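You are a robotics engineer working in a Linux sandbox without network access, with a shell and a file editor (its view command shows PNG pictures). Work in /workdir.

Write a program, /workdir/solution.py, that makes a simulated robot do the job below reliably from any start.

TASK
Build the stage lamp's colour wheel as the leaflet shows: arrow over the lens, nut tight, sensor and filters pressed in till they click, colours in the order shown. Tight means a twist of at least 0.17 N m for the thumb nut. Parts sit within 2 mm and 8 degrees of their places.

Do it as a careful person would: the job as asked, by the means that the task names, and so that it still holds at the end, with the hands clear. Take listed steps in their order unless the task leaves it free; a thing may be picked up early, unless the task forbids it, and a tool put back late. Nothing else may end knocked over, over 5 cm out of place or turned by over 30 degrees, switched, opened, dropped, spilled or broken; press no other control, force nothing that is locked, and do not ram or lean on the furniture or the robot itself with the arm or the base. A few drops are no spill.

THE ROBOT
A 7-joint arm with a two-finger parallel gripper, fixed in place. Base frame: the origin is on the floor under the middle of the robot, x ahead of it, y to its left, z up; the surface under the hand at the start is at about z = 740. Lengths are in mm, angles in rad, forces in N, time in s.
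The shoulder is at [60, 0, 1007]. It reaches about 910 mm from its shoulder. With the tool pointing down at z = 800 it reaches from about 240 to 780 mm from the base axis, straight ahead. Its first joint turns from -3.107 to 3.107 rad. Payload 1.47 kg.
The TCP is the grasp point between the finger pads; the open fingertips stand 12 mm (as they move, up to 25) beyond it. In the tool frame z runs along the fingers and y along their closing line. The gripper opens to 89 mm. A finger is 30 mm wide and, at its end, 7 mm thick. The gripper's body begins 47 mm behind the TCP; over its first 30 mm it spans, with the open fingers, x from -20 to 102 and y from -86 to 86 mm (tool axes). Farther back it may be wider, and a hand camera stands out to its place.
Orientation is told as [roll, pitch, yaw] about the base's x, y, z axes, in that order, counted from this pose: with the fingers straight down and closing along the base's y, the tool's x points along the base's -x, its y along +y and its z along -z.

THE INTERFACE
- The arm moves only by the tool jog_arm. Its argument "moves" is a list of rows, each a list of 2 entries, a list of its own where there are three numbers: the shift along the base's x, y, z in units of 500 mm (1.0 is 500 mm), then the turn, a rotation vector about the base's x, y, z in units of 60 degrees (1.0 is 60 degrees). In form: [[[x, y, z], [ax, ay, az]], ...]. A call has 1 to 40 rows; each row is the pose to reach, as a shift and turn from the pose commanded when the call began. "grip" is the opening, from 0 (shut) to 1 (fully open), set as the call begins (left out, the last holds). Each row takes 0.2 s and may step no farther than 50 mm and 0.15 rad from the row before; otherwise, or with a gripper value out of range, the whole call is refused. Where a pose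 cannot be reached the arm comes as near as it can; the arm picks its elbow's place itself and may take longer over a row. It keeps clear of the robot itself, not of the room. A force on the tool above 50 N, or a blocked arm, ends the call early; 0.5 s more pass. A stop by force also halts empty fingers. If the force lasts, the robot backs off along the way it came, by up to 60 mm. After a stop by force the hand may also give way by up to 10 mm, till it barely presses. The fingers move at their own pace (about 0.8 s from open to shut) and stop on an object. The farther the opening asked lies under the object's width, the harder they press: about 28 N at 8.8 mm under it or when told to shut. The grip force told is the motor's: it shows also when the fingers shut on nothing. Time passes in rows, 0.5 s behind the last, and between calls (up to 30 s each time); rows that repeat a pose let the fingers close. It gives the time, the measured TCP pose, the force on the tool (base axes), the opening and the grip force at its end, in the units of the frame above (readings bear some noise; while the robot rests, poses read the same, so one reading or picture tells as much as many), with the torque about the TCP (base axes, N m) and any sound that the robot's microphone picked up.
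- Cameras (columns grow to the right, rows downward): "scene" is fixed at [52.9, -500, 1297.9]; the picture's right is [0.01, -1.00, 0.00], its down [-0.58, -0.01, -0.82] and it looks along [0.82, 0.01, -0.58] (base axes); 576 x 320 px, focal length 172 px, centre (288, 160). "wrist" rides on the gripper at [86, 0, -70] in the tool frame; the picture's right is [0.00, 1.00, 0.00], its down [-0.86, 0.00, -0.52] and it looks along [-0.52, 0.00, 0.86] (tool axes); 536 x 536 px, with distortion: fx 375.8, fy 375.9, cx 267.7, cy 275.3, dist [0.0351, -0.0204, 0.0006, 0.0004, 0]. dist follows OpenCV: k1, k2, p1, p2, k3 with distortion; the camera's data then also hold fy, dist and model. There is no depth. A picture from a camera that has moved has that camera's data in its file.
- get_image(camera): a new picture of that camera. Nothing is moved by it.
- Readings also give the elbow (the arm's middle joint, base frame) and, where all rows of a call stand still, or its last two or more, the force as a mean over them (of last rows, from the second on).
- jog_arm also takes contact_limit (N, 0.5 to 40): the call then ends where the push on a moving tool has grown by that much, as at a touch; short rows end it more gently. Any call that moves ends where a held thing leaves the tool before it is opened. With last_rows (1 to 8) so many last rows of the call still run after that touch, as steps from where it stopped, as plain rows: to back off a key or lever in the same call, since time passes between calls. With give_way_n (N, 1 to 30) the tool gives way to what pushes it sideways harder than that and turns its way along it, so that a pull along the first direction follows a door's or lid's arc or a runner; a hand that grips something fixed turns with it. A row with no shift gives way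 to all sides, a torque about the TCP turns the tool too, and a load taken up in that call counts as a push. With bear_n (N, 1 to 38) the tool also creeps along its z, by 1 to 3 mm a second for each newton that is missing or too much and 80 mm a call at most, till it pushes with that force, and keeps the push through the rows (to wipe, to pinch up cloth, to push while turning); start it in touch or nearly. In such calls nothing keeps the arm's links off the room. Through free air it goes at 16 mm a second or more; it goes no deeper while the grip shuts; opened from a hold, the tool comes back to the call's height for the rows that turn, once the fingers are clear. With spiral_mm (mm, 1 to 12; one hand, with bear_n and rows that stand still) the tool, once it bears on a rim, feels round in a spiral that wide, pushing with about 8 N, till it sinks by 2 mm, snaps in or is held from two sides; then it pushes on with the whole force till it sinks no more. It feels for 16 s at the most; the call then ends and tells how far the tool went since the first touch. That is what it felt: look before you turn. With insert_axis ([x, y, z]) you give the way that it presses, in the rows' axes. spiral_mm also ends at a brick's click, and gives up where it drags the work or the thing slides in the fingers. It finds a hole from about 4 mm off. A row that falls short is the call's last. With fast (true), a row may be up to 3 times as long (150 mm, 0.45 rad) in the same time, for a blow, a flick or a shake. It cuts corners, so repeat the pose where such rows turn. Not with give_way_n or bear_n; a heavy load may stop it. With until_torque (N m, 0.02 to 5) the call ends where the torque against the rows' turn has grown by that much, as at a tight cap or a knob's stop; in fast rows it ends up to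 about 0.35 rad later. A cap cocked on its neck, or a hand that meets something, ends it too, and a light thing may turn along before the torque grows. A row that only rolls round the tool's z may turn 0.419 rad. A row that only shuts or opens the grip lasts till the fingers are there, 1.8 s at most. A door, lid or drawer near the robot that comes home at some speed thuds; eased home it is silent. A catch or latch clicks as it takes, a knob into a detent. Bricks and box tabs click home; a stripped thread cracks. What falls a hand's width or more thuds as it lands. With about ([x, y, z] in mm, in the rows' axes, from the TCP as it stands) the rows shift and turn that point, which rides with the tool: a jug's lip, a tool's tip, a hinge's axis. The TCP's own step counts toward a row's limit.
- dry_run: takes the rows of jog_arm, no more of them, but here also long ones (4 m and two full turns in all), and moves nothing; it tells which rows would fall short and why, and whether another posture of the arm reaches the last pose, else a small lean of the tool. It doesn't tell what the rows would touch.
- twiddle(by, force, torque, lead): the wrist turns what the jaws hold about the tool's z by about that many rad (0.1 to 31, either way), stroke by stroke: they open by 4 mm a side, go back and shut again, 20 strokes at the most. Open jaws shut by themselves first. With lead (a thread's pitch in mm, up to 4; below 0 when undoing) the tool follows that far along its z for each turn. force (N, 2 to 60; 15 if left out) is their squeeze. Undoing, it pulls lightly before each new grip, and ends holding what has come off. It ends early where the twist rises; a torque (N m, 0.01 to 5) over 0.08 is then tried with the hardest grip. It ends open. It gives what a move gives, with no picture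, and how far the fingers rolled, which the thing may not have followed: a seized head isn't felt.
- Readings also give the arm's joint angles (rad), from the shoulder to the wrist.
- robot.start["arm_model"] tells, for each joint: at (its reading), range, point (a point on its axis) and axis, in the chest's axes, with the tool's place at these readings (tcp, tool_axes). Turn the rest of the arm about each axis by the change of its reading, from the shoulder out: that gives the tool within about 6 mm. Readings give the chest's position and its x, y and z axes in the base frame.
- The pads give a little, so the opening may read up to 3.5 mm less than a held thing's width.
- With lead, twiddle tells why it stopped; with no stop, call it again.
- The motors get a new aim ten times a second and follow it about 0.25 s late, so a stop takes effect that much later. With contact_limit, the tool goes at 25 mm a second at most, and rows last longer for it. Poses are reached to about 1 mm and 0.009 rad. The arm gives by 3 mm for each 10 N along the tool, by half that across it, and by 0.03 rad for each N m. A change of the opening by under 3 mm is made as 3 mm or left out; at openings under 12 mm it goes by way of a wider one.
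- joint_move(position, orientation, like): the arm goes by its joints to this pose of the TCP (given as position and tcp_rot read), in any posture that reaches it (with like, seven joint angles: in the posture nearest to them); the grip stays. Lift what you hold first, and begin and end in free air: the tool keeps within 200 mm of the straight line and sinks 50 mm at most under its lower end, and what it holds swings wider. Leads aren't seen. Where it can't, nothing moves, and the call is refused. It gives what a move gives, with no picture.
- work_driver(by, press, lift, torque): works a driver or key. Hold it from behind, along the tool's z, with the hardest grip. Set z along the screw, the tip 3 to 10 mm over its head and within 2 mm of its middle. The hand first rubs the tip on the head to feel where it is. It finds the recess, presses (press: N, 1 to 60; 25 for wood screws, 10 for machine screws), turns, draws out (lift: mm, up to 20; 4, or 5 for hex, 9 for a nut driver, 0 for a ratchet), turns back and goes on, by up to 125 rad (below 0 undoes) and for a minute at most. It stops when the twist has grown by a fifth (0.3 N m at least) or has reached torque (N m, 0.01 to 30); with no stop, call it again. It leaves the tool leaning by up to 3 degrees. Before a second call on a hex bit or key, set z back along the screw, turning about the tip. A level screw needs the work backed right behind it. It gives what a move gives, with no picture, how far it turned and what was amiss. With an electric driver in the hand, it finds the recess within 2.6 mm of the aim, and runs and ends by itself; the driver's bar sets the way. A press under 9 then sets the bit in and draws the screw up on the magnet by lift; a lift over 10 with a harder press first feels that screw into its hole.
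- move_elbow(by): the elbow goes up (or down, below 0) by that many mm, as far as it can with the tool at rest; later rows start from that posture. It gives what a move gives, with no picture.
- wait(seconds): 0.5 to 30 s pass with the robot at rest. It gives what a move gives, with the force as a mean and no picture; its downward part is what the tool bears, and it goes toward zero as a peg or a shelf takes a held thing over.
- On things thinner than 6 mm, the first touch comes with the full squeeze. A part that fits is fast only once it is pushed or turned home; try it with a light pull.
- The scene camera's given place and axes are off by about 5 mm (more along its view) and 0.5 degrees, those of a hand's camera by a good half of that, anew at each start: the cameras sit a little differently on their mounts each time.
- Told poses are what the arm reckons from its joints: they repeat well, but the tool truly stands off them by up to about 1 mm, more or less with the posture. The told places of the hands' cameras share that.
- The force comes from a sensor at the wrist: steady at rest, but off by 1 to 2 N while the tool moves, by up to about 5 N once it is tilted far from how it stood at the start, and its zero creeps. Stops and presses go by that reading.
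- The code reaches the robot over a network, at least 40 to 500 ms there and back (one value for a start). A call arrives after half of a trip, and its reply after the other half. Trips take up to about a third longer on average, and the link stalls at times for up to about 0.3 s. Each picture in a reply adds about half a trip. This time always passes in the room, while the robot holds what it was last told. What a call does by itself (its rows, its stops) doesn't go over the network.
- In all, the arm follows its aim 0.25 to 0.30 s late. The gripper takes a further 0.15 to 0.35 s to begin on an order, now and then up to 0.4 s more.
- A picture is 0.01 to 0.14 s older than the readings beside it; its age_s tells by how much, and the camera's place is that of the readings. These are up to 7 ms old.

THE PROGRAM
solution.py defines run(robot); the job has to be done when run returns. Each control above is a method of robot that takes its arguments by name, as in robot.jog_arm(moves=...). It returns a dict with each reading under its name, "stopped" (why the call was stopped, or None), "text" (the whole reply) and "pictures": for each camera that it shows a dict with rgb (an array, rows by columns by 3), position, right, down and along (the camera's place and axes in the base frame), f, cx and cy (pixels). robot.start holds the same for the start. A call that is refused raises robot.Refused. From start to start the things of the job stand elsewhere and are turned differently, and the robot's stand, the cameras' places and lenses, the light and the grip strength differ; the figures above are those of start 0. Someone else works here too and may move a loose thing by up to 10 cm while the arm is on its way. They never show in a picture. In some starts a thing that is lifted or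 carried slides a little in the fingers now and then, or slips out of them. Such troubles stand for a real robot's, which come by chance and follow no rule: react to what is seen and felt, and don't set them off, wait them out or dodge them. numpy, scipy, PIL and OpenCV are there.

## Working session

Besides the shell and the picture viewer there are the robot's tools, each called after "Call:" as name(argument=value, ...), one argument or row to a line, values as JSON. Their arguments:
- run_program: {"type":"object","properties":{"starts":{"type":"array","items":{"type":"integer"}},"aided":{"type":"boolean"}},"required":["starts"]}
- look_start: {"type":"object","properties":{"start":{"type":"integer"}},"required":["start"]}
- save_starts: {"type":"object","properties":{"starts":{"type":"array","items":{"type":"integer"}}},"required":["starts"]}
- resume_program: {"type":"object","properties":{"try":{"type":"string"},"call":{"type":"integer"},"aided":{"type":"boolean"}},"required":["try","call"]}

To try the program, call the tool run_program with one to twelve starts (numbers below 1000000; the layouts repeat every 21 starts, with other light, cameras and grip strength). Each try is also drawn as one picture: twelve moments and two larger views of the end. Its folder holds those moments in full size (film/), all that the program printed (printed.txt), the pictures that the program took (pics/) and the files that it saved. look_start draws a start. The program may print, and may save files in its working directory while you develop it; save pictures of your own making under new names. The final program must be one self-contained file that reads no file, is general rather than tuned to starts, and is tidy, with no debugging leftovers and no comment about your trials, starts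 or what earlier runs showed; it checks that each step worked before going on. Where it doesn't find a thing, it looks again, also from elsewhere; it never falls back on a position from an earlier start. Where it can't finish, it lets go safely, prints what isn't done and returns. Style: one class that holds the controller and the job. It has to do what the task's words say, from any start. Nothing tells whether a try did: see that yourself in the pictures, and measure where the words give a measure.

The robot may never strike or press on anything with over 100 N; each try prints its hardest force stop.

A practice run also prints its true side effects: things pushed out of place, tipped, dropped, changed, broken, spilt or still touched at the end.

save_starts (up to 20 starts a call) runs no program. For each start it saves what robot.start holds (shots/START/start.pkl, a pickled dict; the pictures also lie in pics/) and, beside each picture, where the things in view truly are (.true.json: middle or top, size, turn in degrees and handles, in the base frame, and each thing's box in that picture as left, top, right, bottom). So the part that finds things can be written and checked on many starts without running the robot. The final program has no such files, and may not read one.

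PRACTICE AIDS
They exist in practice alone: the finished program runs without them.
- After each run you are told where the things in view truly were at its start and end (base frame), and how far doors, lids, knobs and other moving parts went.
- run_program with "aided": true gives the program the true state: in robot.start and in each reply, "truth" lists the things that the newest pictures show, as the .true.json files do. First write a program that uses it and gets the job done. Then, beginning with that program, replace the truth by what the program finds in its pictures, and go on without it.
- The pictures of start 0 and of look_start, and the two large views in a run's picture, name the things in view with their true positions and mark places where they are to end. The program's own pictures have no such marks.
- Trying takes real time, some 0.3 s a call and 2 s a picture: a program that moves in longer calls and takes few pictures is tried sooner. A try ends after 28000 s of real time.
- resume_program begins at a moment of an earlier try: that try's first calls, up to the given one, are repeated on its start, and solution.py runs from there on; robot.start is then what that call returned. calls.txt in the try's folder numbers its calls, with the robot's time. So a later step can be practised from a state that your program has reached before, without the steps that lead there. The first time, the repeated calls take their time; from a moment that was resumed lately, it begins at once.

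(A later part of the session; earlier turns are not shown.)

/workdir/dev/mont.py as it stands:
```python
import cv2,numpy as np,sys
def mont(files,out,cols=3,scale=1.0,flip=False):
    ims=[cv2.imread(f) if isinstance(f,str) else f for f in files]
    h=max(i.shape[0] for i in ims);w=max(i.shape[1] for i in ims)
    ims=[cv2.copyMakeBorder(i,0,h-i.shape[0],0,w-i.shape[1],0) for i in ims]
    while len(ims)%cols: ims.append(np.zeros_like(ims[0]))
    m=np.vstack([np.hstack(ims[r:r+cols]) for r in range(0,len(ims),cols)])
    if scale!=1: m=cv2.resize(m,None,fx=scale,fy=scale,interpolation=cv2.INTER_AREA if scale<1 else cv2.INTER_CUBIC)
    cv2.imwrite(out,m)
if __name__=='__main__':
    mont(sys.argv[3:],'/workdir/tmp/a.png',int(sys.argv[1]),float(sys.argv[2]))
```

```bash
cd /workdir && cat src/e_hand.py
```

```text
    # ------------------------------------------------------------ taking and setting down

    def on_table(self, name):
        return self.poses[name][2] < self.table + 1

    def choose_grip(self, name, grips):
        """The roomiest, most upright grip that the arm can reach, or None."""
        rated = []
        for grip in grips:
            place, axes = grip_pose(self.poses[name], grip)
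            twist = self.twist(place, axes)
            if twist > (0.2 if grip.lean == TIPPING_LEAN else 0.9 if grip.lean else 2.5):
                continue
            for spare in (8.0, 4.0):
                room = self.hand_clearance(place, axes, grip.width + 2 * spare, without=name)
                merit = min(room, 6) + 0.4 * spare - twist * (0.7 + 6 * grip.lean) - 8 * bool(grip.lean) - 5 * grip.lean
                if room > 0.5:
                    rated.append((merit, grip.width + 2 * spare, grip, place, axes))
        for _, opening, grip, place, axes in sorted(rated, key=lambda r: -r[0]):
            if self.reaches(place, axes):
                grip.opening = opening
                return grip
        return None

    def locate(self, name, view):
        """Measures in a close view where and how a loose part rests."""
        expected, fits = self.poses[name], []
        for shape in lookalikes(self.shapes[name]):
            span, reach = (260, 130) if shape in LAID_OUT else (80, 25)
            hits = [(score, pose) for score, seen, pose in detect(view, shape, expected[2], expected, span)
                    if seen == name and apart(pose, expected) < reach]
            if not hits:
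                continue
            pose = max(hits, key=lambda hit: hit[0])[1]
            if shape is DISC:
                starts = [find_arrow(view, pose)]
            elif shape.round:
                starts = [np.r_[pose[:3], expected[3]]]
            else:
                starts = [start for start in (pose, pose + [0, 0, 0, PI]) if identify(view, shape, start)]
            for start in starts:
                pose, share = fit_pose(view, shape, start)
                if shape is DISC and (share < 0.7 or self.table + 1 < pose[2] < self.table + 40):
                    pose, share = max((pose, share + 0.08), fit_propped_disc(view, start), key=lambda fit: fit[1])
                as_expected = shape is self.shapes[name] and abs(wrap(pose[3] - expected[3])) < PI / 2
                fits.append((share + 0.07 * as_expected, pose, shape))
        self.debug("locate", name, [(round(s, 2), p.round(2), sh.lie) for s, p, sh in sorted(fits, key=lambda f: -f[0])[:2]])
        if not any(share > 0.55 for share, _, _ in fits):
            self.doubted.append((expected, self.shapes[name]))
            raise Mishap(f"the {name} is not where it was")
        _, self.poses[name], self.shapes[name] = max(fits, key=lambda fit: fit[0])

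    def grasp(self, name, grips):
        """Closes the fingers on a part by one of these grips; tells whether any of them could be used."""
        grip, expected, shape = self.choose_grip(name, grips), self.poses[name], self.shapes[name]
        if grip is None:
            return False
        place, axes = grip_pose(expected, grip)
        self.travel(hover(place, axes), axes, gap=grip.opening)
        self.locate(name, self.look())
        pose = self.poses[name]
        if (self.shapes[name] is not shape or np.linalg.norm(pose[:3] - expected[:3]) > 6
                or abs(wrap(pose[3] - expected[3])) > 0.2):
            raise Outdated
        place, axes = grip_pose(pose, grip)
        above = place + UP * (shape.top - grip.point[2] + 6)
        self.move(above, axes)
        self.settle(above)
        if not self.move(place, step=4, contact_limit=5):
            raise Mishap(f"something is in the way at the {name}")
        self.set_gap(grip.width - 10)
        if abs(self.gap - grip.width + 1) > 3.5:
            raise Mishap(f"the fingers missed the {name}")
        origin, own_axes = level_frame(pose)
        self.held = SimpleNamespace(name=name, origin=(origin - self.place) @ self.axes * [1, 0, 1],
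                                    axes=self.axes.T @ own_axes, hull=shape.hull, grip=grip, gap=self.gap)
        return True

    def tool_for(self, pose):
        """The tool's place and axes that bring the held part to a pose."""
        origin, own_axes = level_frame(pose)
        axes = own_axes @ self.held.axes.T
        return origin - axes @ self.held.origin, axes

    def release(self, spare=8.0):
        self.held = None
        self.set_gap(self.gap + 2 * spare)

    def find_room(self, yaw=None, then=None):
        """A pose on bare table for the held part, turned by yaw from the arm's line or as suits the wrist.

        The hand must have room to put it there, and then to take it by another grip.
        """
        if yaw is None:
            closing_line = self.held.axes[1]
            yaw = -PI / 2 - np.arctan2(closing_line[1], closing_line[0])
        size = np.abs(self.held.hull[:, :2]).max()
        for spot in self.free_spots(max(size + 20, 45), self.place):
            pose = np.r_[spot, self.azimuth(spot) + yaw]
            poses = [self.tool_for(pose)] + ([grip_pose(pose, then)] if then else [])
            if all(self.hand_clearance(*p, self.gap + 20) > 15 and self.reaches(*p) for p in poses):
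                return pose
        raise Mishap(f"there is no room for the {self.held.name}")

    def set_down(self, pose):
        """Lowers the held part onto the table and lets go."""
        name, (place, axes) = self.held.name, self.tool_for(pose)
        self.travel(place + UP * 20, axes)
        self.move(place - UP * 6, step=2, contact_limit=3)
        self.debug("set down", self.place - place)
        self.poses[name] = pose
        self.release()
        self.move(hover(self.aim[0], axes))

    def bring_near(self, name):
        """Moves a part to a free place on the table where it can be taken from straight above."""
        if not self.grasp(name, grips_on(self.shapes[name], LEANS)):
            self.doubted.append((self.poses[name], self.shapes[name]))
            raise Mishap(f"the {name} cannot be reached")
        if not self.on_table(name):
            if not self.rise(12, step=3, contact_limit=4):
                self.clicked = self.is_seated(name, within=6)
                self.release()
                raise Mishap(f"the {name} is fast where it is")
            # It may hang askew.
            self.held.hull = np.vstack([self.held.hull, self.held.hull - UP * 14])
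        self.set_down(self.find_room())

    def tip_up(self, name):
        """Takes a part one step on towards standing: within reach, in line with the arm, or a quarter turn up."""
        shape, pose = self.shapes[name], self.poses[name]
        x, width, origin, axes, lie = shape.tipping
        tipping = make_grip((x, 0, shape.floor), width, 0.0, TIPPING_LEAN)
        if shape.round:
            pose[3] = self.azimuth(pose) + PI
        if self.on_table(name) and self.grasp(name, [tipping]):
            held, self.shapes[name] = self.held, SHAPES[shape.kind, lie]
            held.origin, held.axes = held.origin + held.axes @ origin, held.axes @ axes
            held.hull = self.shapes[name].hull
            self.set_down(self.find_room())
        elif self.grasp(name, [grip for grip in grips_on(shape) if abs(wrap(grip.yaw)) < 2]):
            self.set_down(self.find_room(PI, tipping))
        else:
            self.bring_near(name)
```

```bash
cd /workdir && cat src/f_job.py src/z_run.py mk.sh dev/devtail.py dev/full.py
```

```text
    # ------------------------------------------------------------ the job

    def seat(self, name):
        """The pose in which a part is home."""
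        plate = self.poses["plate"]
        point = HOLES[name] + UP * FLANGE_TOP if name in WHEEL else dict(
            barrel=(0, LENS_Y, PLATE_TOP), sensor=(SOCKET_X, 0, PLATE_TOP), disc=(0, 0, FLANGE_TOP),
            collar=(0, 0, FLANGE_TOP + HUB_TOP), nut=(0, 0, FLANGE_TOP + HUB_TOP + ROUND["collar"][2]))[name]
        return np.r_[carry(point, plate), plate[3]]

    def is_seated(self, name, within=2.2):
        pose, seat, shape = self.poses[name], self.seat(name), self.shapes[name]
        askew = 0 if shape.round else wrap(2 * (pose[3] - seat[3])) / 2 if name == "sensor" else wrap(pose[3] - seat[3])
        return shape.lie == "upright" and np.linalg.norm(pose[:3] - seat[:3]) < within and abs(askew) < np.radians(6)

    def final_yaw(self, name, grip):
        """The tool's yaw at the seat, or None where the wrist cannot turn that far."""
        seat = self.seat(name)
        middle = self.azimuth(seat) + PI
        if name in ("sensor", "disc"):
            yaws = [seat[3] + grip.yaw]
        elif name in WHEEL:
            yaws = seat[3] + np.arctan2(HOLES[name][1], HOLES[name][0]) + np.array(ENDWISE)
        elif name == "barrel":
            yaws = seat[3] + np.array(ENDWISE)
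        else:
            yaws = [middle]
        yaw = min(yaws, key=lambda y: abs(wrap(y - middle)))
        return yaw if abs(wrap(yaw - middle)) < 2.3 else None

    def mounting_grips(self, name):
        return [grip for grip in grips_on(self.shapes[name]) if self.final_yaw(name, grip) is not None]

    def seat_for(self, name, grip):
        """A part's seat, with a round part turned as suits the hand."""
        seat = self.seat(name)
        return np.r_[seat[:3], self.final_yaw(name, grip) - grip.yaw] if self.shapes[name].round else seat

    def wheel_outline(self):
        """The mounted disc as it looks now (rim, empty holes, filters), and the solids that hide parts of it."""
        outline = [DISC_FACE] + [FILTER.outline[::2] + [x, y, 0, 0, 0, 0, 0] if name in self.fitted
                                 else circle(HOLE_RADIUS, DISC_TOP, x, y, sign=1, step=3)
                                 for name, (x, y, _) in HOLES.items()]
        tall = HUB_TOP + sum(ROUND[name][2] for name in ("collar", "nut") if name in self.fitted)
        solids = [FILTER.hull + HOLES[name] for name in WHEEL if name in self.fitted]
        return np.vstack(outline), solids + [cylinder(16, DISC_TOP, tall)]

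    def track_plate(self, view):
        """Measures the plate by its own marks, or by the disc once that is mounted. Gives how far it had moved."""
        mounted = "disc" in self.fitted
        outline, solids = self.wheel_outline() if mounted else (PLATE_MARKS, [MOTOR_BODY])
        raised, spread = np.array([0, 0, FLANGE_TOP * mounted, 0]), [5, 5, 1e-3, 0.2]
        known = self.poses["plate"] + raised
        pose, share, _ = fit_outline(view, outline, level_frame, known, spread, solids=solids)
        if share < 0.45:
            _, pose = match_outline(view, lambda yaw: outline, known[2], known, 480, 2.0,
                                    known[3] + np.radians(np.arange(-60, 61, 3)))[0]
            pose, share, _ = fit_outline(view, outline, level_frame, find_arrow(view, pose) if mounted else pose,
                                         spread, solids=solids)
        self.debug("base", pose, round(share, 2))
        if share < 0.45:
            raise Mishap("the motor plate is not where it was")
        self.poses["plate"] = pose - raised
        self.poses.update({name: self.seat(name) for name in self.fitted})
        return apart(pose, known)

    def fit_held(self, view, start, shift, tilt, reaches):
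        """How the held part shows against where it is thought to be, as a shift (mm) and a turn (1/100 rad)."""
        held, shape, (place, axes) = self.held, self.shapes[self.held.name], tool_frame(view)
        if shape is not DISC:
            view = SimpleNamespace(**{**vars(view), "clear": np.ones_like(view.clear)})

        def frame(v):
            return place + axes @ (held.origin + v[:3]), axes @ turn(v[3:] / 100) @ held.axes

        spread = [*shift, 0.1 * tilt, tilt, 1e-3 if shape.round else 2.0]
        return fit_outline(view, edges_of(view, shape, *frame(start)), frame, start, spread, reaches)[:2]

    def memorise_held(self):
        """Notes how the part looks in the fingers before it is lifted."""
        held = self.held
        held.looks, held.share = self.fit_held(self.look(), np.zeros(6), (1.5, 1, 0.7), 0.3, (8, 5, 3, 2))
        self.debug("reference", held.looks, round(held.share, 2))
        if held.share < 0.5 or np.abs(held.looks[:3]).max() > 3.5:
            self.release()
            raise Mishap(f"the {held.name} is gripped off its middle")

    def measure_slide(self, view):
        """Measures how far the part has slid in the fingers, and blanks it out of the view."""
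        held, (place, axes) = self.held, tool_frame(view)
        looks, share = self.fit_held(view, held.looks, (1, 1, 1e-3), 1e-3, (4, 2.5, 2))
        self.debug("in hand", (looks - held.looks)[:2], round(share, 2))
        if share < 0.85 * held.share or np.abs(looks - held.looks)[:2].max() > 0.8:
            fits = [self.fit_held(view, held.looks + [x, 0, z, 0, 0, 0], (2, 1, 2), 5, (10, 6, 4, 2.5, 2))
                    for x, z in ((0, 0), (4, 0), (-4, 0), (0, 4), (8, 0), (-8, 0), (0, 8))]
            looks, best = max(fits, key=lambda fit: fit[1])
            slide = (looks - held.looks) * (best > share + 0.12 or np.linalg.norm((looks - held.looks)[:3]) > 2)
            self.debug("SLID", looks - held.looks, round(best, 2), slide.any())
            held.origin, held.axes = held.origin + slide[:3], turn(slide[3:] / 100) @ held.axes
            if best < 0.5 or abs(slide[0]) > 3.5 or abs(slide[4]) > 6 or slide[2] < -1.5:
                raise Mishap(f"the {held.name} sits askew in the fingers")
        view.clear &= 1 - silhouette(view, (held.hull @ held.axes.T + held.origin) @ axes.T + place)

    def fetch(self, name):
        """Gets a part to stand upright on the table within reach, and takes it from straight above."""
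        for _ in range(16):
            with suppress(Outdated):
                if self.shapes[name].tipping:
                    self.tip_up(name)
                elif self.on_table(name) and self.grasp(name, self.mounting_grips(name)):
                    return
                else:
                    self.bring_near(name)
        raise Mishap(f"the {name} cannot be taken from above")

    def return_to(self, name):
        """Brings the open fingers round a part that is at its seat already."""
        grip = self.mounting_grips(name)[0]
        place, axes = grip_pose(self.seat_for(name, grip), grip)
        self.travel(np.r_[place[:2], self.table + 175], axes, gap=grip.width + 8)
        self.track_plate(self.look())
        place, axes = grip_pose(self.seat_for(name, grip), grip)
        above = place + UP * (self.shapes[name].top + 6)
        self.move(above, axes)
        self.settle(above)
        if not self.move(place + UP * 2, step=3, contact_limit=4):
            raise Mishap(f"something is in the way at the {name}")

    def insert(self, name):
        """Lowers the held part onto its seat."""
        seat = self.seat(name)[2] - self.table
        on_shaft = name in ("disc", "collar", "nut")
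        entry = SHAFT_TOP if on_shaft else dict(barrel=RING_TOP, sensor=SOCKET_TOP).get(name, FLANGE_TOP + DISC_TOP)
        over, near = UP * ((150 if on_shaft else 112) - seat), UP * (entry + 6 - seat)
        # The nut comes to rest on its thread, and the sensor and the filters on their catches.
        short = 7.0 if name == "nut" else 2.4 if name == "sensor" or name in WHEEL else 1.5
        self.memorise_held()
        for _ in range(3):
            place, axes = self.tool_for(self.seat_for(name, self.held.grip))
            self.travel(place + over - axes[:, 0] * (95 if name == "disc" else 10), axes)
            view = self.look()
            self.measure_slide(view)
            if self.track_plate(view) > 8:
                continue
            place, axes = self.tool_for(self.seat_for(name, self.held.grip))
            self.move(place + over, axes)
            self.move(place + near)
            self.settle(place + near)
            for limit, enough in ((3, short - 0.5), (6, short)):
                self.move_to_height(place[2] - 3, step=1.5, contact_limit=limit)
                self.debug("touch", name, self.place - place)
                if self.place[2] - place[2] <= enough:
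                    return
            self.nudge([0, 0, 0], 5, bear_n=6, spiral_mm=3)
            self.move(self.place, axes)
            self.debug("spiral", self.place - place, self.stopped)
            if self.place[2] - place[2] <= short:
                return
            self.move(place + over)
        raise Mishap(f"the {name} does not go into its place")

    def press(self, name):
        """Presses a part from above, harder and harder, until it clicks."""
        top = self.seat(name)[:3] + UP * self.shapes[name].top
        gap = 13 if name in WHEEL else 0
        above = top + UP * (tip_length(gap) + 7)
        self.move_to_height(above[2])
        self.set_gap(gap)
        self.settle(above)
        self.move(above - UP * 10, step=1.5, contact_limit=3)
        proud = self.place[2] - tip_length(self.gap) - top[2]
        if not self.stopped or proud > 4.5:
            raise Mishap(f"the {name} is not felt in its place")
        idle, inward, leant, force = self.force, -heading(self.azimuth(top)), np.zeros(3), 0
        while not self.clicked and force < 38:
            # The arm's give would push the fingers outwards as the force grows.
            shift = 1.3 * inward + 0.2 * (self.force - idle) * [1, 1, 0]
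            force, leant = min(force + 6.5, 38), leant + shift
            self.nudge(shift, 5, bear_n=force)
        if not self.clicked:
            self.nudge(-3 * UP, 3)
        self.debug("press", name, force, round(proud, 1), self.clicked, leant, self.force)
        self.nudge(UP * 0.6 * force - leant, 3)
        self.rise(12)
        if not self.clicked:
            raise Mishap(f"the {name} did not click")

    def centre_collar(self):
        """The collar has play on the shaft; shifts it until it shows in the middle."""
        self.set_gap(2 * ROUND["collar"][0] - 10)
        for _ in range(4):
            view = self.look()
            self.track_plate(view)
            seat = self.seat("collar")
            pose, share = fit_pose(view, self.shapes["collar"], seat)
            self.debug("centre", pose - seat, round(share, 2))
            if share < 0.45 or apart(pose, seat) < 0.8:
                return
            self.move(self.aim[0] + (seat - pose)[:3])

    def withstands(self, torque):
        """Turns the nut on with the hardest grip; tells whether the twist rose to this torque."""
        self.unwind()
        self.set_gap(0)
        rows = [[[0, 0, 0], [0, 0, -0.0175 * k * 3 / PI]] for k in range(1, 31)]
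        self.note(self.robot.jog_arm(moves=rows, until_torque=torque))
        self.aim = (self.place, self.axes)
        risen = "torque" in self.stopped
        self.set_gap(36)
        return risen

    def tighten(self):
        """Runs the nut down its thread and tightens it."""
        rolled = 0.0
        while rolled < 70:
            self.note(self.robot.twiddle(by=20 if rolled < 40 else 6, force=15, torque=TIGHT, lead=1.0))
            self.aim = (self.place, self.axes)
            if self.gap < 15:
                raise Mishap("the nut has come off the shaft")
            rolled += max(self.reply["fingers rolled"], 5.0)
            if (self.stopped or rolled > 40) and (self.withstands(TIGHT) or self.withstands(TIGHT_ENOUGH)):
                return
        raise Mishap("the nut does not get tight")

    def check(self, name):
        """Looks whether a part sits in its place."""
        shape = self.shapes[name]
        self.move_to_height(self.table + (175 if name in ("disc", "collar", "nut") else 150))
        self.set_gap(70)
        view = self.look()
        if name != "disc":
            with suppress(Mishap):
                self.track_plate(view)
        seat = self.seat(name)
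        self.poses[name], share = fit_pose(view, shape, find_arrow(view, seat) if name == "disc" else seat)
        self.debug("check", name, self.poses[name] - seat, round(share, 2), identify(view, shape, self.poses[name]))
        if share < 0.45 or not self.is_seated(name):
            raise Mishap(f"the {name} is not seen in its place")

    def fit(self, name, attempt):
        """One step of the leaflet. After a mishap, a part at its seat is by turns finished there or taken out."""
        if attempt or name not in self.poses:
            self.search(name, thoroughness=(attempt - 1) // 2)
        if self.is_seated(name, within=6) and (attempt % 2 or self.clicked):
            self.return_to(name)
        else:
            self.fetch(name)
            self.insert(name)
        self.held, self.poses[name] = None, self.seat(name)
        if name == "collar":
            self.centre_collar()
        if name == "nut":
            self.tighten()
        else:
            self.release(3.0 if name in WHEEL else 6.0)
        if (name == "sensor" or name in WHEEL) and not self.clicked:
            self.press(name)
        self.check(name)
        self.fitted.append(name)

    def inspect(self):
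        """Looks at the finished wheel from above, and gives the filters that do not show in their holes."""
        view = self.survey([self.station_over(self.poses["plate"])])[0]
        self.track_plate(view)
        return [name for name in WHEEL if identify(view, FILTER, self.seat(name)) != name]

    def let_go(self):
        """Puts down what is held, opens the fingers and lifts the hand clear."""
        if self.held:
            with suppress(Mishap):
                self.set_down(self.find_room())
        if self.held:
            with suppress(Mishap):
                self.move_to_height(self.table, step=3, contact_limit=3)
        self.release(4.0)
        self.move_to_height(max(self.aim[0][2], self.table + 150))

    def regroup(self):
        """Brings the arm back into its plain posture, high over the table."""
        self.move_to_height(self.table + 335)
        self.unwind()
        self.swing_to(*self.station_pose(*SURVEY[1]))

    def persist(self, step, *arguments):
        """Tries a step until it works; tells whether it did."""
        self.clicked, self.doubted = False, []
        for attempt in range(9):
            try:
                if attempt > 1:
                    self.regroup()
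                step(*arguments, attempt)
                return True
            except (Mishap, self.robot.Refused) as trouble:
                self.debug("MISHAP", trouble)
                print(f"Trouble: {trouble}.")
                with suppress(self.robot.Refused):
                    self.let_go()
        return False

    def build(self):
        if not (self.persist(self.prepare) and all(self.persist(self.fit, name) for name in STEPS)):
            print("Not done:", ", ".join(name for name in STEPS if name not in self.fitted))
            return
        try:
            amiss = self.inspect()
            print("Not seen in their holes: " + ", ".join(amiss) if amiss else "The colour wheel is built.")
        except Mishap as trouble:
            print(f"All parts are fitted, but at the last look {trouble}.")


def run(robot):
    ColourWheelBuilder(robot).build()
#!/bin/bash
# mk.sh            -> final program ; mk.sh exp.py -> with logging and the given run()
cd /workdir; if [ -n "$1" ]; then cat src/*.py; else cat src/*.py | grep -v "self.debug("; fi > solution.py
if [ -n "$1" ]; then cat dev/devtail.py "$1" >> solution.py; fi
python3 -m py_compile solution.py && rm -rf __pycache__


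# ======================= development only =======================
import pickle, time, os
np.set_printoptions(precision=2, suppress=True, linewidth=200, legacy='1.25')
NAMES={'lens barrel':'barrel','clamp collar':'collar','thumb nut':'nut','motor plate':'plate','wheel disc':'disc','wheel sensor':'sensor'}
class Spy:
    def __init__(s,r,n=0): s.r=r; s.n=n; s.start=r.start; s.T={}; s.t=0; s.log=open('log.txt','w'); s.Refused=r.Refused
    def __getattr__(s,k):
        f=getattr(s.r,k)
        def g(**kw):
            o=f(**kw); s.n+=1
            for x in o.get('truth') or []: s.T[NAMES.get(x['name'],x['name'].split()[0])]=x
            if k=='get_image':
                pickle.dump(dict(pic=o['pictures'][kw['camera']],gap=s.gap,truth=o.get('truth')),open('v%03d.pkl'%s.n,'wb')); print('#%d image'%s.n,file=s.log)
            elif k!='dry_run':
                s.t=o['clock']; s.gap=o['finger_gap']
                known={'stopped','text','clock','position','tcp_rot','contact_force','mean force','moment','finger_gap','grasp_force','joint angles','elbow',"joints allow a turn about the tool's z of",'chest position','chest axes','truth','pictures'}
                extra={a:b for a,b in o.items() if a not in known}
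                lines=[l for l in o['text'].split('\n') if l.split(':')[0] not in known and l.split(':')[0] not in extra and l!=o['stopped']]
                opt={a:(round(b,2) if isinstance(b,float) else b) for a,b in kw.items() if a not in('moves','position','orientation','like')}
                print('#%d %.0fs %s%s %s p%s r%s F%s gap %s/%s q%s %s %s %s'%(s.n,s.t,k[:5],len(kw.get('moves',[])) or '',opt or '',o['position'],o['tcp_rot'],o['contact_force'],o['finger_gap'],o['grasp_force'],np.round(o['joint angles'],1),(o['stopped'] or '')[:130],extra or '',lines or ''),file=s.log)
            s.log.flush()
            return o
        return g
def say(b,*a):
    print('#%d %.0fs'%(b.robot.n,b.robot.t),*a,file=b.robot.log); b.robot.log.flush()
def save(b,tag):
    d={k:v for k,v in b.__dict__.items() if k not in('robot','reply')}; d['shapes']={k:(v.kind,v.lie) for k,v in b.shapes.items()}
    pickle.dump((d,b.robot.n),open(f'state_{tag}.pkl','wb')); say(b,'STATE',tag)
def restore(robot,path):
    st,n=pickle.load(open(path,'rb')); b=ColourWheelBuilder.__new__(ColourWheelBuilder); b.__dict__.update(st); b.shapes={k:SHAPES[v] for k,v in b.shapes.items()}; b.robot=Spy(robot,n); b.robot.gap=b.gap; return b
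def start(robot):
    r=Spy(robot); r.gap=88.8; return ColourWheelBuilder(r)
def trace(*names):
    for name in names:
        def mk(f,name):
            def g(self,*a,**k):
                say(self,'>',name,*[x for x in a if isinstance(x,(str,int,float))]); return f(self,*a,**k)
            return g
        setattr(ColourWheelBuilder,name,mk(getattr(ColourWheelBuilder,name),name))
ColourWheelBuilder.debug=lambda self,*a: say(self,*a)
def _after(name,tag):
    f=getattr(ColourWheelBuilder,name,None)
    def g(self,*a): r=f(self,*a); save(self,tag(*a)); return r
    setattr(ColourWheelBuilder,name,g)
_after('prepare',lambda *a:'prep'); _after('fit',lambda n,*a:n)
trace('fit','bring_near','set_down','tip_up','search')
def run(robot):
    start(robot).build()
```

```bash
cd /workdir && sed -n 45,80p src/b_vision.py; cat tmp/off.py; cat dev/x2.py; cat dev/x1.py; cat dev/lg.sh dev/cut.sh dev/vm.py; ls; ls runs 2>/dev/null | tail -30
```

```text
    pixels = np.clip(project(view, points), -4000, 4000).astype(np.int32)
    return cv2.fillConvexPoly(mask, cv2.convexHull(pixels), 1)


def mask_fingers(view, margin=1.0):
    """Notes which pixels show the scene rather than the fingers."""
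    place, axes = tool_frame(view)
    view.clear = np.ones(view.rgb.shape[:2], np.uint8)
    section = [(-margin, margin), (7.5 + margin, margin), (11 + margin, -12), (14 + margin, -42),
               (45, -52), (-margin, -65)]
    for side in (-1, 1):
        corners = [[x, side * (view.gap / 2 + y), tip_length(view.gap) + z]
                   for x in (-15 - margin, 15 + margin) for y, z in section]
        view.clear &= 1 - silhouette(view, np.array(corners) @ axes.T + place)
    view.clear[:3], view.clear[-3:], view.clear[:, :3], view.clear[:, -3:] = 0, 0, 0, 0


def sample(view, points, image=None):
    """What the picture shows at these points of the room."""
    pixels = project(view, points).astype(np.float32)
    flat = pixels.reshape(-1, pixels.shape[-2], 2)
    image = view.smooth if image is None else image
    values = cv2.remap(image, flat[..., 0], flat[..., 1], cv2.INTER_LINEAR)
    return values.reshape(pixels.shape[:-1] + image.shape[2:])


def grid(centre, z, size, step):
    """A level square of size by size points; rows run along y and columns along x."""
    ticks = (np.arange(size) - size // 2) * step
    x, y = np.meshgrid(centre[0] + ticks, centre[1] + ticks)
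    return np.dstack([x, y, np.full_like(x, z)])


def edge_field(view, points):
    """Edge directions on a grid, as complex numbers of doubled angle and length up to one."""
    image = np.sqrt(sample(view, points) + 10)
exec(open('/workdir/dev/lib.py').read())
import time
def builder(r,tag):
    s=state(f'/workdir/runs/{r}/state_{tag}.pkl'); b=ColourWheelBuilder.__new__(ColourWheelBuilder); b.__dict__.update(s)
    if 'parts' in s:
        b.poses=s['parts']; b.shapes={n:SHAPES[kind_of(n),'lying' if n=='sensor' and n not in b.fitted else 'upright'] for n in b.poses}
    else: b.shapes={k:SHAPES[v] for k,v in b.shapes.items()}
    return b
if __name__=='__main__':
  for r,tag,name,ns in (('017_start5','prep','barrel',(30,32,34,36)),('017_start11','barrel','sensor',(96,100,102))):
    b=builder(r,tag); b.poses.pop(name)
    for n in ns:
        t=time.time(); b.traces_of(name,[vw(r,n,b.mount)]); print(n,round(time.time()-t,1))
def run(robot):
    b=restore(robot,'/workdir/runs/019_start11/state_disc.pkl'); b.robot.n=159; b.note(robot.start); b.aim=(b.place,b.axes); b.robot.gap=b.gap
    b.look(); say(b,b.robot.T.get('collar'))
    p=b.place.copy()
    for d in ((0,-1.5),(-1.5,0),(0,0),(1.5,0),(0,1.5),(-1.5,1.5),(1.5,-1.5),(-1.5,-1.5)):
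        b.move(p+UP*8); q=p+np.r_[d,0]
        b.move(q+UP*8+[3,3,0]); b.move(q+UP*7); b.settle(q+UP*7)
        b.move_to_height(p[2]-6,step=1.5,contact_limit=3); say(b,d,b.place-p,b.stopped[:30])
        b.move_to_height(p[2]+8)
    b.look()
trace('bring_near','set_down','tip_up')
def shots(b,name,tag):
    p=b.poses[name]; az=b.azimuth(p)
    for yaw,lean in ((0,0.6),(0,0.0),(1.57,0.0)):
        axes=tool(az+PI+yaw,lean); b.travel(p[:3]+UP*50-axes[:,2]*45,axes,gap=50); b.look(); say(b,'SHOT',name,tag,b.robot.T.get(name))
def run(robot):
    b=start(robot); b.prepare(0)
    for name in ('barrel','green','nut','collar'):
        try:
            kind=kind_of(name)
            b.shapes[name]=SHAPES[kind,'inverted']
            for _ in range(4):
                b.tip_up(name)
                if b.shapes[name].lie=='lying': break
            shots(b,name,'lying')
            for _ in range(4):
                b.tip_up(name)
                if b.shapes[name].lie=='upright': break
            shots(b,name,'inverted')
        except Mishap as m:
            say(b,'MISHAP',m); b.release(); b.rise(60)
#!/bin/bash
# summary lines of a run's log (exact run names)
for r in "$@"; do d=/workdir/runs/$r; echo "== $r"; grep -v -E '^#[0-9]+ ([0-9]+s (jog_a|joint|twidd|wait|< |STATE|held|> fit)|image)' $d/log.txt | sed -E 's/array//g; s/ +/ /g' | cut -c1-170; done
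#!/bin/bash
# cut.sh run from to
awk -v a=$2 -v b=$3 '{n=substr($1,2)+0; if(n>=a&&n<=b)print}' /workdir/runs/$1/log.txt | sed -E "s/stopped in row ([0-9]+): ([^;{]{0,45})[^{]*(\{.stopped[^}]*\})?/STOP\1 \2/; s/'contact_limit'/lim/; s/jog_a/j/" | cut -c1-${4:-200}
import sys; exec(open('/workdir/dev/lib.py').read())
# vm.py run cols scale n...
run='/workdir/runs/'+sys.argv[1]
ims=[]
for n in sys.argv[4:]:
    d=pickle.load(open(f'{run}/v{int(n):03d}.pkl','rb')); im=np.ascontiguousarray((255*(d['pic']['rgb'][...,::-1]/255)**0.8).astype(np.uint8)); cv2.putText(im,n,(5,25),0,0.9,(0,255,255),2); ims.append(im)
show(ims,int(sys.argv[2]),float(sys.argv[3]))
dev
mk.sh
pics
runs
shots
solution.py
src
src_v1
start0
tmp
016_start1
016_start3
016_start4
017_start10
017_start11
017_start12
017_start5
017_start6
017_start7
017_start8
017_start9
018_start7
019_start1
019_start10
019_start11
019_start4
019_start5
019_start6
019_start8
019_start9
020_start6
021_start11
022_start11
022_start13
022_start14
022_start15
022_start16
022_start17
022_start18
022_start19
```

```bash
cd /workdir && dev/lg.sh 022_start14 | grep -v -E "base|in hand|reference|touch|check|press" | head -70; cat dev/lib.py; python3 dev/vm.py 022_start14 2 0.9 100 112 150 365
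```

```text
== 022_start14
#25 51s calibrate [418.14 139.88 739.78 3.6 0.48 1.38 -0.45 -2.79 -2.92 -1.67] [0.921161825726141, 0.9635627530364372, 0.8947368421052632, 0.8947368421052632]
#28 66s locate barrel [(0.99, ([645.4 , 82.79, 739.78, -0. ]), 'upright'), (0.7, ([645.11, 82.68, 739.78, -0. ]), 'inverted')]
#43 99s spiral [-0.83 2.19 -0.9 ] 
#47 103s > tip_up sensor
#50 108s locate sensor [(1.01, ([ 722.22, -148.62, 739.78, 1.61]), 'lying'), (0.69, ([ 728.13, -147.92, 739.78, 1.61]), 'on edge')]
#54 113s MISHAP the fingers missed the sensor
#56 116s > search sensor
#59 120s traces sensor [(0.89, ([681.5, -68.9, 739.8, 1.2]), 'lying'), (0.82, ([688.5, -74.4, 739.8, 2.7]), 'upright'), (0.63, ([690.5, -50.9, 739.8, 4.3]), 'lying'), (0.
#59 120s > tip_up sensor
#62 128s locate sensor [(0.97, ([682. , -68.49, 739.78, 1.14]), 'lying'), (0.65, ([682.95, -68.23, 739.78, 1.14]), 'on edge')]
#65 132s > set_down
#69 142s set down [1.04 0.06 0.1 ]
#71 144s > tip_up sensor
#73 148s locate sensor [(1.05, ([669.12, -60.2 , 739.78, 3.06]), 'lying'), (0.42, ([666.42, -60.14, 739.78, 3.19]), 'on edge')]
#76 153s > set_down
#81 163s set down [-0.53 0.32 1.84]
#85 169s locate sensor [(1.06, ([549.15, -99.83, 739.78, 6.1 ]), 'upright'), (0.99, ([549.15, -99.83, 739.78, 2.96]), 'upright')]
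#92 181s MISHAP the sensor slipped out of the fingers
#97 189s > search sensor
#100 192s traces sensor [(0.61, ([405.3, 50.8, 748.8, 0.8]), 'upright'), (0.59, ([388.3, 55.3, 748.8, 5.7]), 'lying')]
#109 206s traces sensor [(0.86, ([417.1, 62.6, 748.8, 0.9]), 'upright'), (0.66, ([407.6, 68.6, 748.8, 0.9]), 'upright'), (0.64, ([406.1, 47.1, 748.8, 2.5]), 'on edge'), (
#109 206s > bring_near sensor
#112 237s locate sensor [(0.53, ([415.8 , 64.36, 748.78, 1.01]), 'upright'), (0.46, ([415.8 , 64.36, 748.78, 4.16]), 'upright')]
#112 237s MISHAP the sensor is not where it was
#117 245s > search sensor
#120 248s traces sensor [(0.61, ([389.2, 54.6, 748.8, 5.7]), 'lying'), (0.55, ([405.2, 55.6, 748.8, 0.8]), 'upright'), (0.36, ([404.7, 55.6, 748.8, 0.9]), 'upright')]
#129 262s traces sensor [(0.64, ([406.4, 47.3, 748.8, 2.5]), 'on edge'), (0.61, ([389.2, 54.6, 748.8, 5.7]), 'lying'), (0.6, ([417.4, 62.8, 748.8, 0.9]), 'upright'), (0.5
#147 312s traces sensor [(0.66, ([399.1, 68.8, 748.8, 0.9]), 'upright'), (0.64, ([406.4, 47.3, 748.8, 2.5]), 'on edge'), (0.64, ([399.1, 69.8, 748.8, 0.9]), 'upright'), (
#147 312s > bring_near sensor
#150 348s locate sensor [(0.58, ([411.81, 65.63, 748.78, 1.01]), 'upright'), (0.51, ([411.81, 65.63, 748.78, 4.16]), 'upright')]
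#150 348s > bring_near sensor
#152 349s locate sensor [(0.62, ([414.17, 66.1 , 748.78, 0.92]), 'upright'), (0.55, ([414.17, 66.1 , 748.78, 4.07]), 'upright')]
#155 354s MISHAP the fingers missed the sensor
#160 362s > search sensor
#163 365s traces sensor [(0.67, ([400.2, 58.3, 748.8, 2.5]), 'upright'), (0.63, ([399.7, 58.3, 748.8, 2.5]), 'upright'), (0.63, ([388.7, 55.8, 748.8, 5.7]), 'lying'), (0.
#172 382s traces sensor [(0.67, ([400.2, 58.3, 748.8, 2.5]), 'upright'), (0.65, ([405.9, 48.2, 748.8, 2.5]), 'on edge'), (0.63, ([399.7, 58.3, 748.8, 2.5]), 'upright'), (
#190 438s traces sensor [(0.69, ([399.4, 68.6, 748.8, 0.9]), 'upright'), (0.69, ([399.4, 69.1, 748.8, 0.9]), 'upright'), (0.67, ([400.2, 58.3, 748.8, 2.5]), 'upright'), (
#190 438s > bring_near sensor
#193 474s locate sensor [(0.66, ([412.28, 66.42, 748.78, 0.88]), 'upright'), (0.59, ([412.28, 66.42, 748.78, 4.03]), 'upright')]
#193 474s > bring_near sensor
#195 475s locate sensor [(0.63, ([416.15, 65.24, 748.78, 0.93]), 'upright'), (0.56, ([416.15, 65.24, 748.78, 4.07]), 'upright')]
#198 480s MISHAP the fingers missed the sensor
#203 488s > search sensor
#206 491s traces sensor [(0.67, ([400.7, 58.1, 748.8, 2.4]), 'upright'), (0.63, ([400.2, 58.1, 748.8, 2.5]), 'upright'), (0.61, ([389.2, 55.6, 748.8, 5.7]), 'lying'), (0.
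#215 507s traces sensor [(0.67, ([400.7, 58.1, 748.8, 2.4]), 'upright'), (0.65, ([405.7, 48.1, 748.8, 2.5]), 'on edge'), (0.63, ([400.2, 58.1, 748.8, 2.5]), 'upright'), (
#233 564s traces sensor [(0.68, ([399.9, 68.7, 748.8, 0.9]), 'upright'), (0.68, ([399.9, 67.7, 748.8, 0.9]), 'upright'), (0.67, ([400.7, 58.1, 748.8, 2.4]), 'upright'), (
#233 564s > bring_near sensor
#236 599s locate sensor [(0.64, ([412.27, 66.2 , 748.78, 0.89]), 'upright'), (0.57, ([412.27, 66.2 , 748.78, 4.03]), 'upright')]
#236 599s > bring_near sensor
#238 601s locate sensor [(0.64, ([415.75, 65.32, 748.78, 0.98]), 'upright'), (0.57, ([415.75, 65.32, 748.78, 4.13]), 'upright')]
#242 607s MISHAP the fingers missed the sensor
#247 615s > search sensor
#250 617s traces sensor [(0.65, ([400. , 59. , 748.8, 2.5]), 'upright'), (0.62, ([389. , 55. , 748.8, 5.7]), 'lying'), (0.54, ([405. , 56. , 748.8, 0.8]), 'upright')]
#259 632s traces sensor [(0.66, ([406.6, 47.4, 748.8, 2.5]), 'on edge'), (0.65, ([400. , 59. , 748.8, 2.5]), 'upright'), (0.62, ([389. , 55. , 748.8, 5.7]), 'lying'), (0.
#277 686s traces sensor [(0.7, ([400.2, 68.1, 748.8, 0.9]), 'upright'), (0.68, ([398.7, 69.1, 748.8, 0.9]), 'upright'), (0.66, ([406.6, 47.4, 748.8, 2.5]), 'on edge'), (0
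#277 686s > bring_near sensor
#280 723s locate sensor [(0.63, ([412.16, 65.96, 748.78, 0.91]), 'upright'), (0.56, ([412.16, 65.96, 748.78, 4.05]), 'upright')]
#280 723s > bring_near sensor
#282 725s locate sensor [(0.65, ([415.36, 65.45, 748.78, 0.96]), 'upright'), (0.58, ([415.36, 65.45, 748.78, 4.1 ]), 'upright')]
#287 731s MISHAP the fingers missed the sensor
#292 739s > search sensor
#295 742s traces sensor [(0.68, ([401. , 58.4, 748.8, 2.4]), 'upright'), (0.66, ([400.5, 58.4, 748.8, 2.5]), 'upright'), (0.6, ([389.5, 55.9, 748.8, 5.7]), 'lying'), (0.5
#304 759s traces sensor [(0.68, ([401. , 58.4, 748.8, 2.4]), 'upright'), (0.66, ([400.5, 58.4, 748.8, 2.5]), 'upright'), (0.65, ([406.7, 47.2, 748.8, 2.5]), 'on edge'), (
#322 813s traces sensor [(0.69, ([400. , 68. , 748.8, 0.9]), 'upright'), (0.68, ([401. , 58.4, 748.8, 2.4]), 'upright'), (0.68, ([400. , 69. , 748.8, 0.9]), 'upright'), (
#322 813s > bring_near sensor
#325 849s locate sensor [(0.67, ([412.59, 65.83, 748.78, 0.9 ]), 'upright'), (0.6, ([412.59, 65.83, 748.78, 4.04]), 'upright')]
#325 849s > bring_near sensor
#327 851s locate sensor [(0.55, ([415.49, 64.92, 748.78, 0.94]), 'upright'), (0.48, ([415.49, 64.92, 748.78, 4.08]), 'upright')]
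#327 851s MISHAP the sensor is not where it was
import sys,pickle,glob,os,re
os.environ['OMP_NUM_THREADS']='1'
sys.path.insert(0,'/workdir/dev')
exec("".join(open(f).read() for f in sorted(glob.glob("/workdir/src/*.py"))))
ColourWheelBuilder.debug=lambda self,*a: print(*a)
from mont import mont
np.set_printoptions(precision=2,suppress=True,linewidth=200)
def state(path): return pickle.load(open(path,'rb'))[0]
def vw(run,n,mount):
    d=pickle.load(open(f'/workdir/runs/{run}/v{n:03d}.pkl','rb')); v=make_view(d['pic'],mount,d['gap']); v.truth=d['truth']; return v
def crop(view,pts,half=None,size=500,gamma=0.7):
    px=project(view,pts); c=(px.min(0)+px.max(0))/2; half=half or np.ptp(px,axis=0).max()/2+12; k=size/(2*half)
    M=np.array([[k,0,-(c[0]-half)*k],[0,k,-(c[1]-half)*k]])
    im=cv2.warpAffine((255*(view.rgb[...,::-1]/255)**gamma).astype(np.uint8),M,(size,size),flags=cv2.INTER_CUBIC)
    for p in px@M[:,:2].T+M[:,2]: cv2.circle(im,(int(round(p[0]*8)),int(round(p[1]*8))),8,(0,0,255),-1,cv2.LINE_AA,3)
    return im
def show(ims,cols=3,scale=1): mont(ims,'/workdir/tmp/a.png',cols,scale)
```

View /workdir/tmp/a.png

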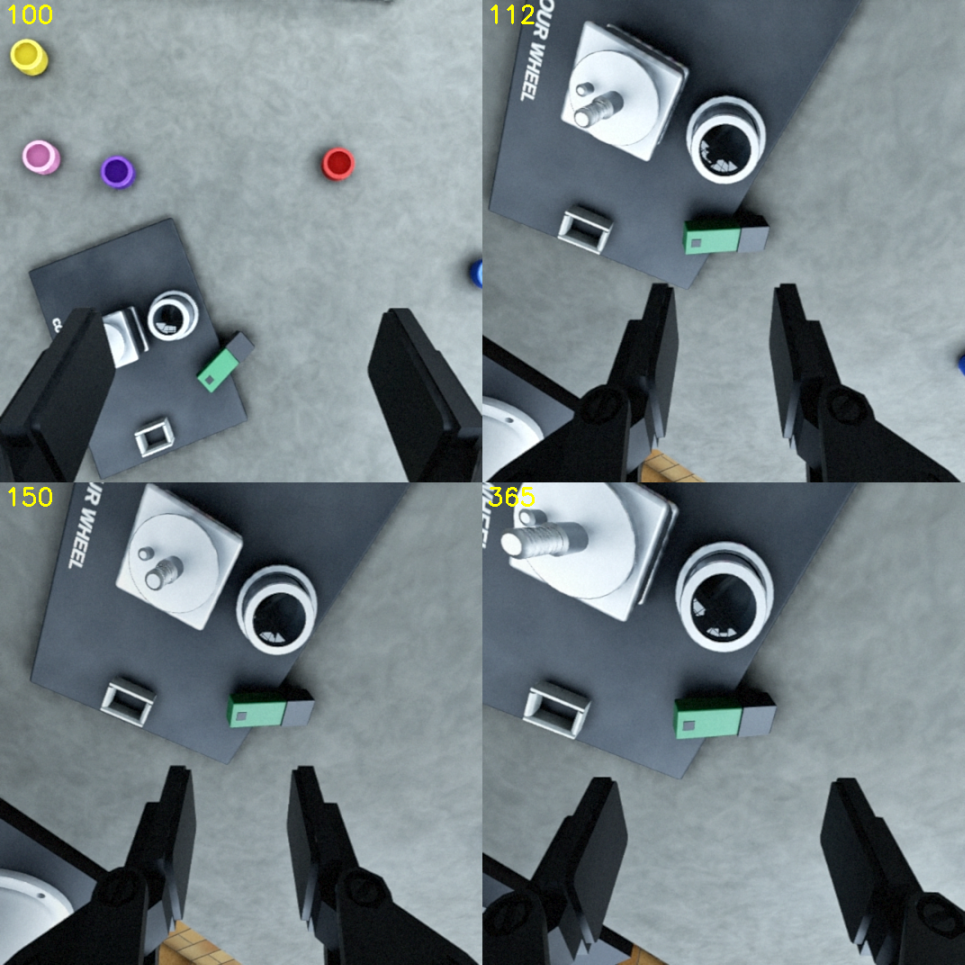

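```bash
cd /workdir && for f in runs/01[4-9]_*/log.txt runs/02*/log.txt; do grep -n -B3 -E "MISHAP the [a-z]+ slipped" $f | grep -E "jog_a|MISHAP" | tail -n 9 | sed -E "s/stopped in row ([0-9]+): ([^;{]{0,25})[^{]*(\{.stopped[^}]*\})?/STOP\1 \2/; s/ r\[[^]]*\]//; s/ q\[[^]]*\]//; s/ F\[[^]]*\]//; s/^[0-9]+.//" | cut -c1-120 | sed "s|^|$(basename $(dirname $f)) |"; done | tail -70
```

```text
016_start1 #102 175s jog_a1  p[814.6, 365.1, 804.9] gap 32.0/23.9   
016_start1 #103 176s jog_a8  p[654.6, 339.0, 805.4] gap 22.8/0.1 STOP5 the held thing left the t 
016_start1 #103 176s MISHAP the disc slipped out of the fingers
017_start10 #130 221s jog_a1 {'grip': 0.16} p[591.5, 501.1, 772.2] gap 23.6/24.2   
017_start10 #131 223s jog_a1  p[591.2, 501.8, 792.4] gap 13.9/0.1 STOP1 the held thing left the t 
017_start10 #131 223s MISHAP the nut slipped out of the fingers
017_start11 #92 196s jog_a1  p[527.4, -159.1, 817.4] gap 18.0/24.4   
017_start11 #93 198s jog_a7  p[620.7, 80.3, 909.7] gap 8.0/0.2 STOP7 the held thing left the t 
017_start11 #93 198s MISHAP the sensor slipped out of the fingers
017_start5 #26 79s jog_a1  p[661.5, 79.2, 803.7] gap 33.7/21.8   
017_start5 #27 81s jog_a6  p[450.3, 192.4, 896.2] gap 24.8/0.0 STOP6 the held thing left the t 
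017_start5 #27 81s MISHAP the barrel slipped out of the fingers
017_start6 #28 74s jog_a1  p[562.4, -62.7, 802.4] gap 34.1/22.4   
017_start6 #29 75s jog_a6  p[538.7, 93.6, 866.8] gap 24.9/0.1 STOP5 the held thing left the t 
017_start6 #29 75s MISHAP the barrel slipped out of the fingers
019_start1 #85 139s jog_a1  p[528.3, -160.6, 814.3] gap 18.2/24.7   
019_start1 #86 141s jog_a9  p[602.6, -91.7, 860.3] gap 7.9/0.0 STOP7 the held thing left the t 
019_start1 #86 141s MISHAP the sensor slipped out of the fingers
019_start10 #218 463s jog_a1  p[515.4, -182.6, 788.4] gap 28.8/24.5   
019_start10 #219 465s jog_a17  p[512.8, 24.5, 788.2] gap 18.8/0.1 STOP9 the held thing left the t 
019_start10 #219 465s MISHAP the yellow slipped out of the fingers
019_start11 #120 209s jog_a1  p[489.3, 401.2, 790.0] gap 32.0/0.1   
019_start11 #121 210s jog_a13  p[488.0, 395.0, 789.4] gap 22.4/0.0 STOP1 the held thing left the t 
019_start11 #121 210s MISHAP the disc slipped out of the fingers
019_start5 #405 800s jog_a1  p[537.5, 405.3, 788.5] gap 28.5/23.0   
019_start5 #406 801s jog_a11  p[469.7, 331.3, 799.1] gap 19.6/0.0 STOP5 the held thing left the t 
019_start5 #406 801s MISHAP the teal slipped out of the fingers
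022_start14 #90 175s jog_a1  p[548.1, -99.6, 814.3] gap 11.9/25.0   
022_start14 #91 180s jog_a20  p[406.2, 30.4, 821.1] gap 11.9/24.5   
022_start14 #92 181s jog_a9  p[381.0, 52.4, 820.5] gap 2.0/0.1 STOP4 the held thing left the t 
022_start14 #92 181s MISHAP the sensor slipped out of the fingers
022_start14 #450 1091s jog_a1  p[311.7, 320.4, 791.2] gap 31.6/24.5   
022_start14 #451 1093s jog_a10  p[321.9, 243.8, 813.6] gap 22.1/0.1 STOP6 the held thing left the t 
022_start14 #451 1093s MISHAP the disc slipped out of the fingers
```

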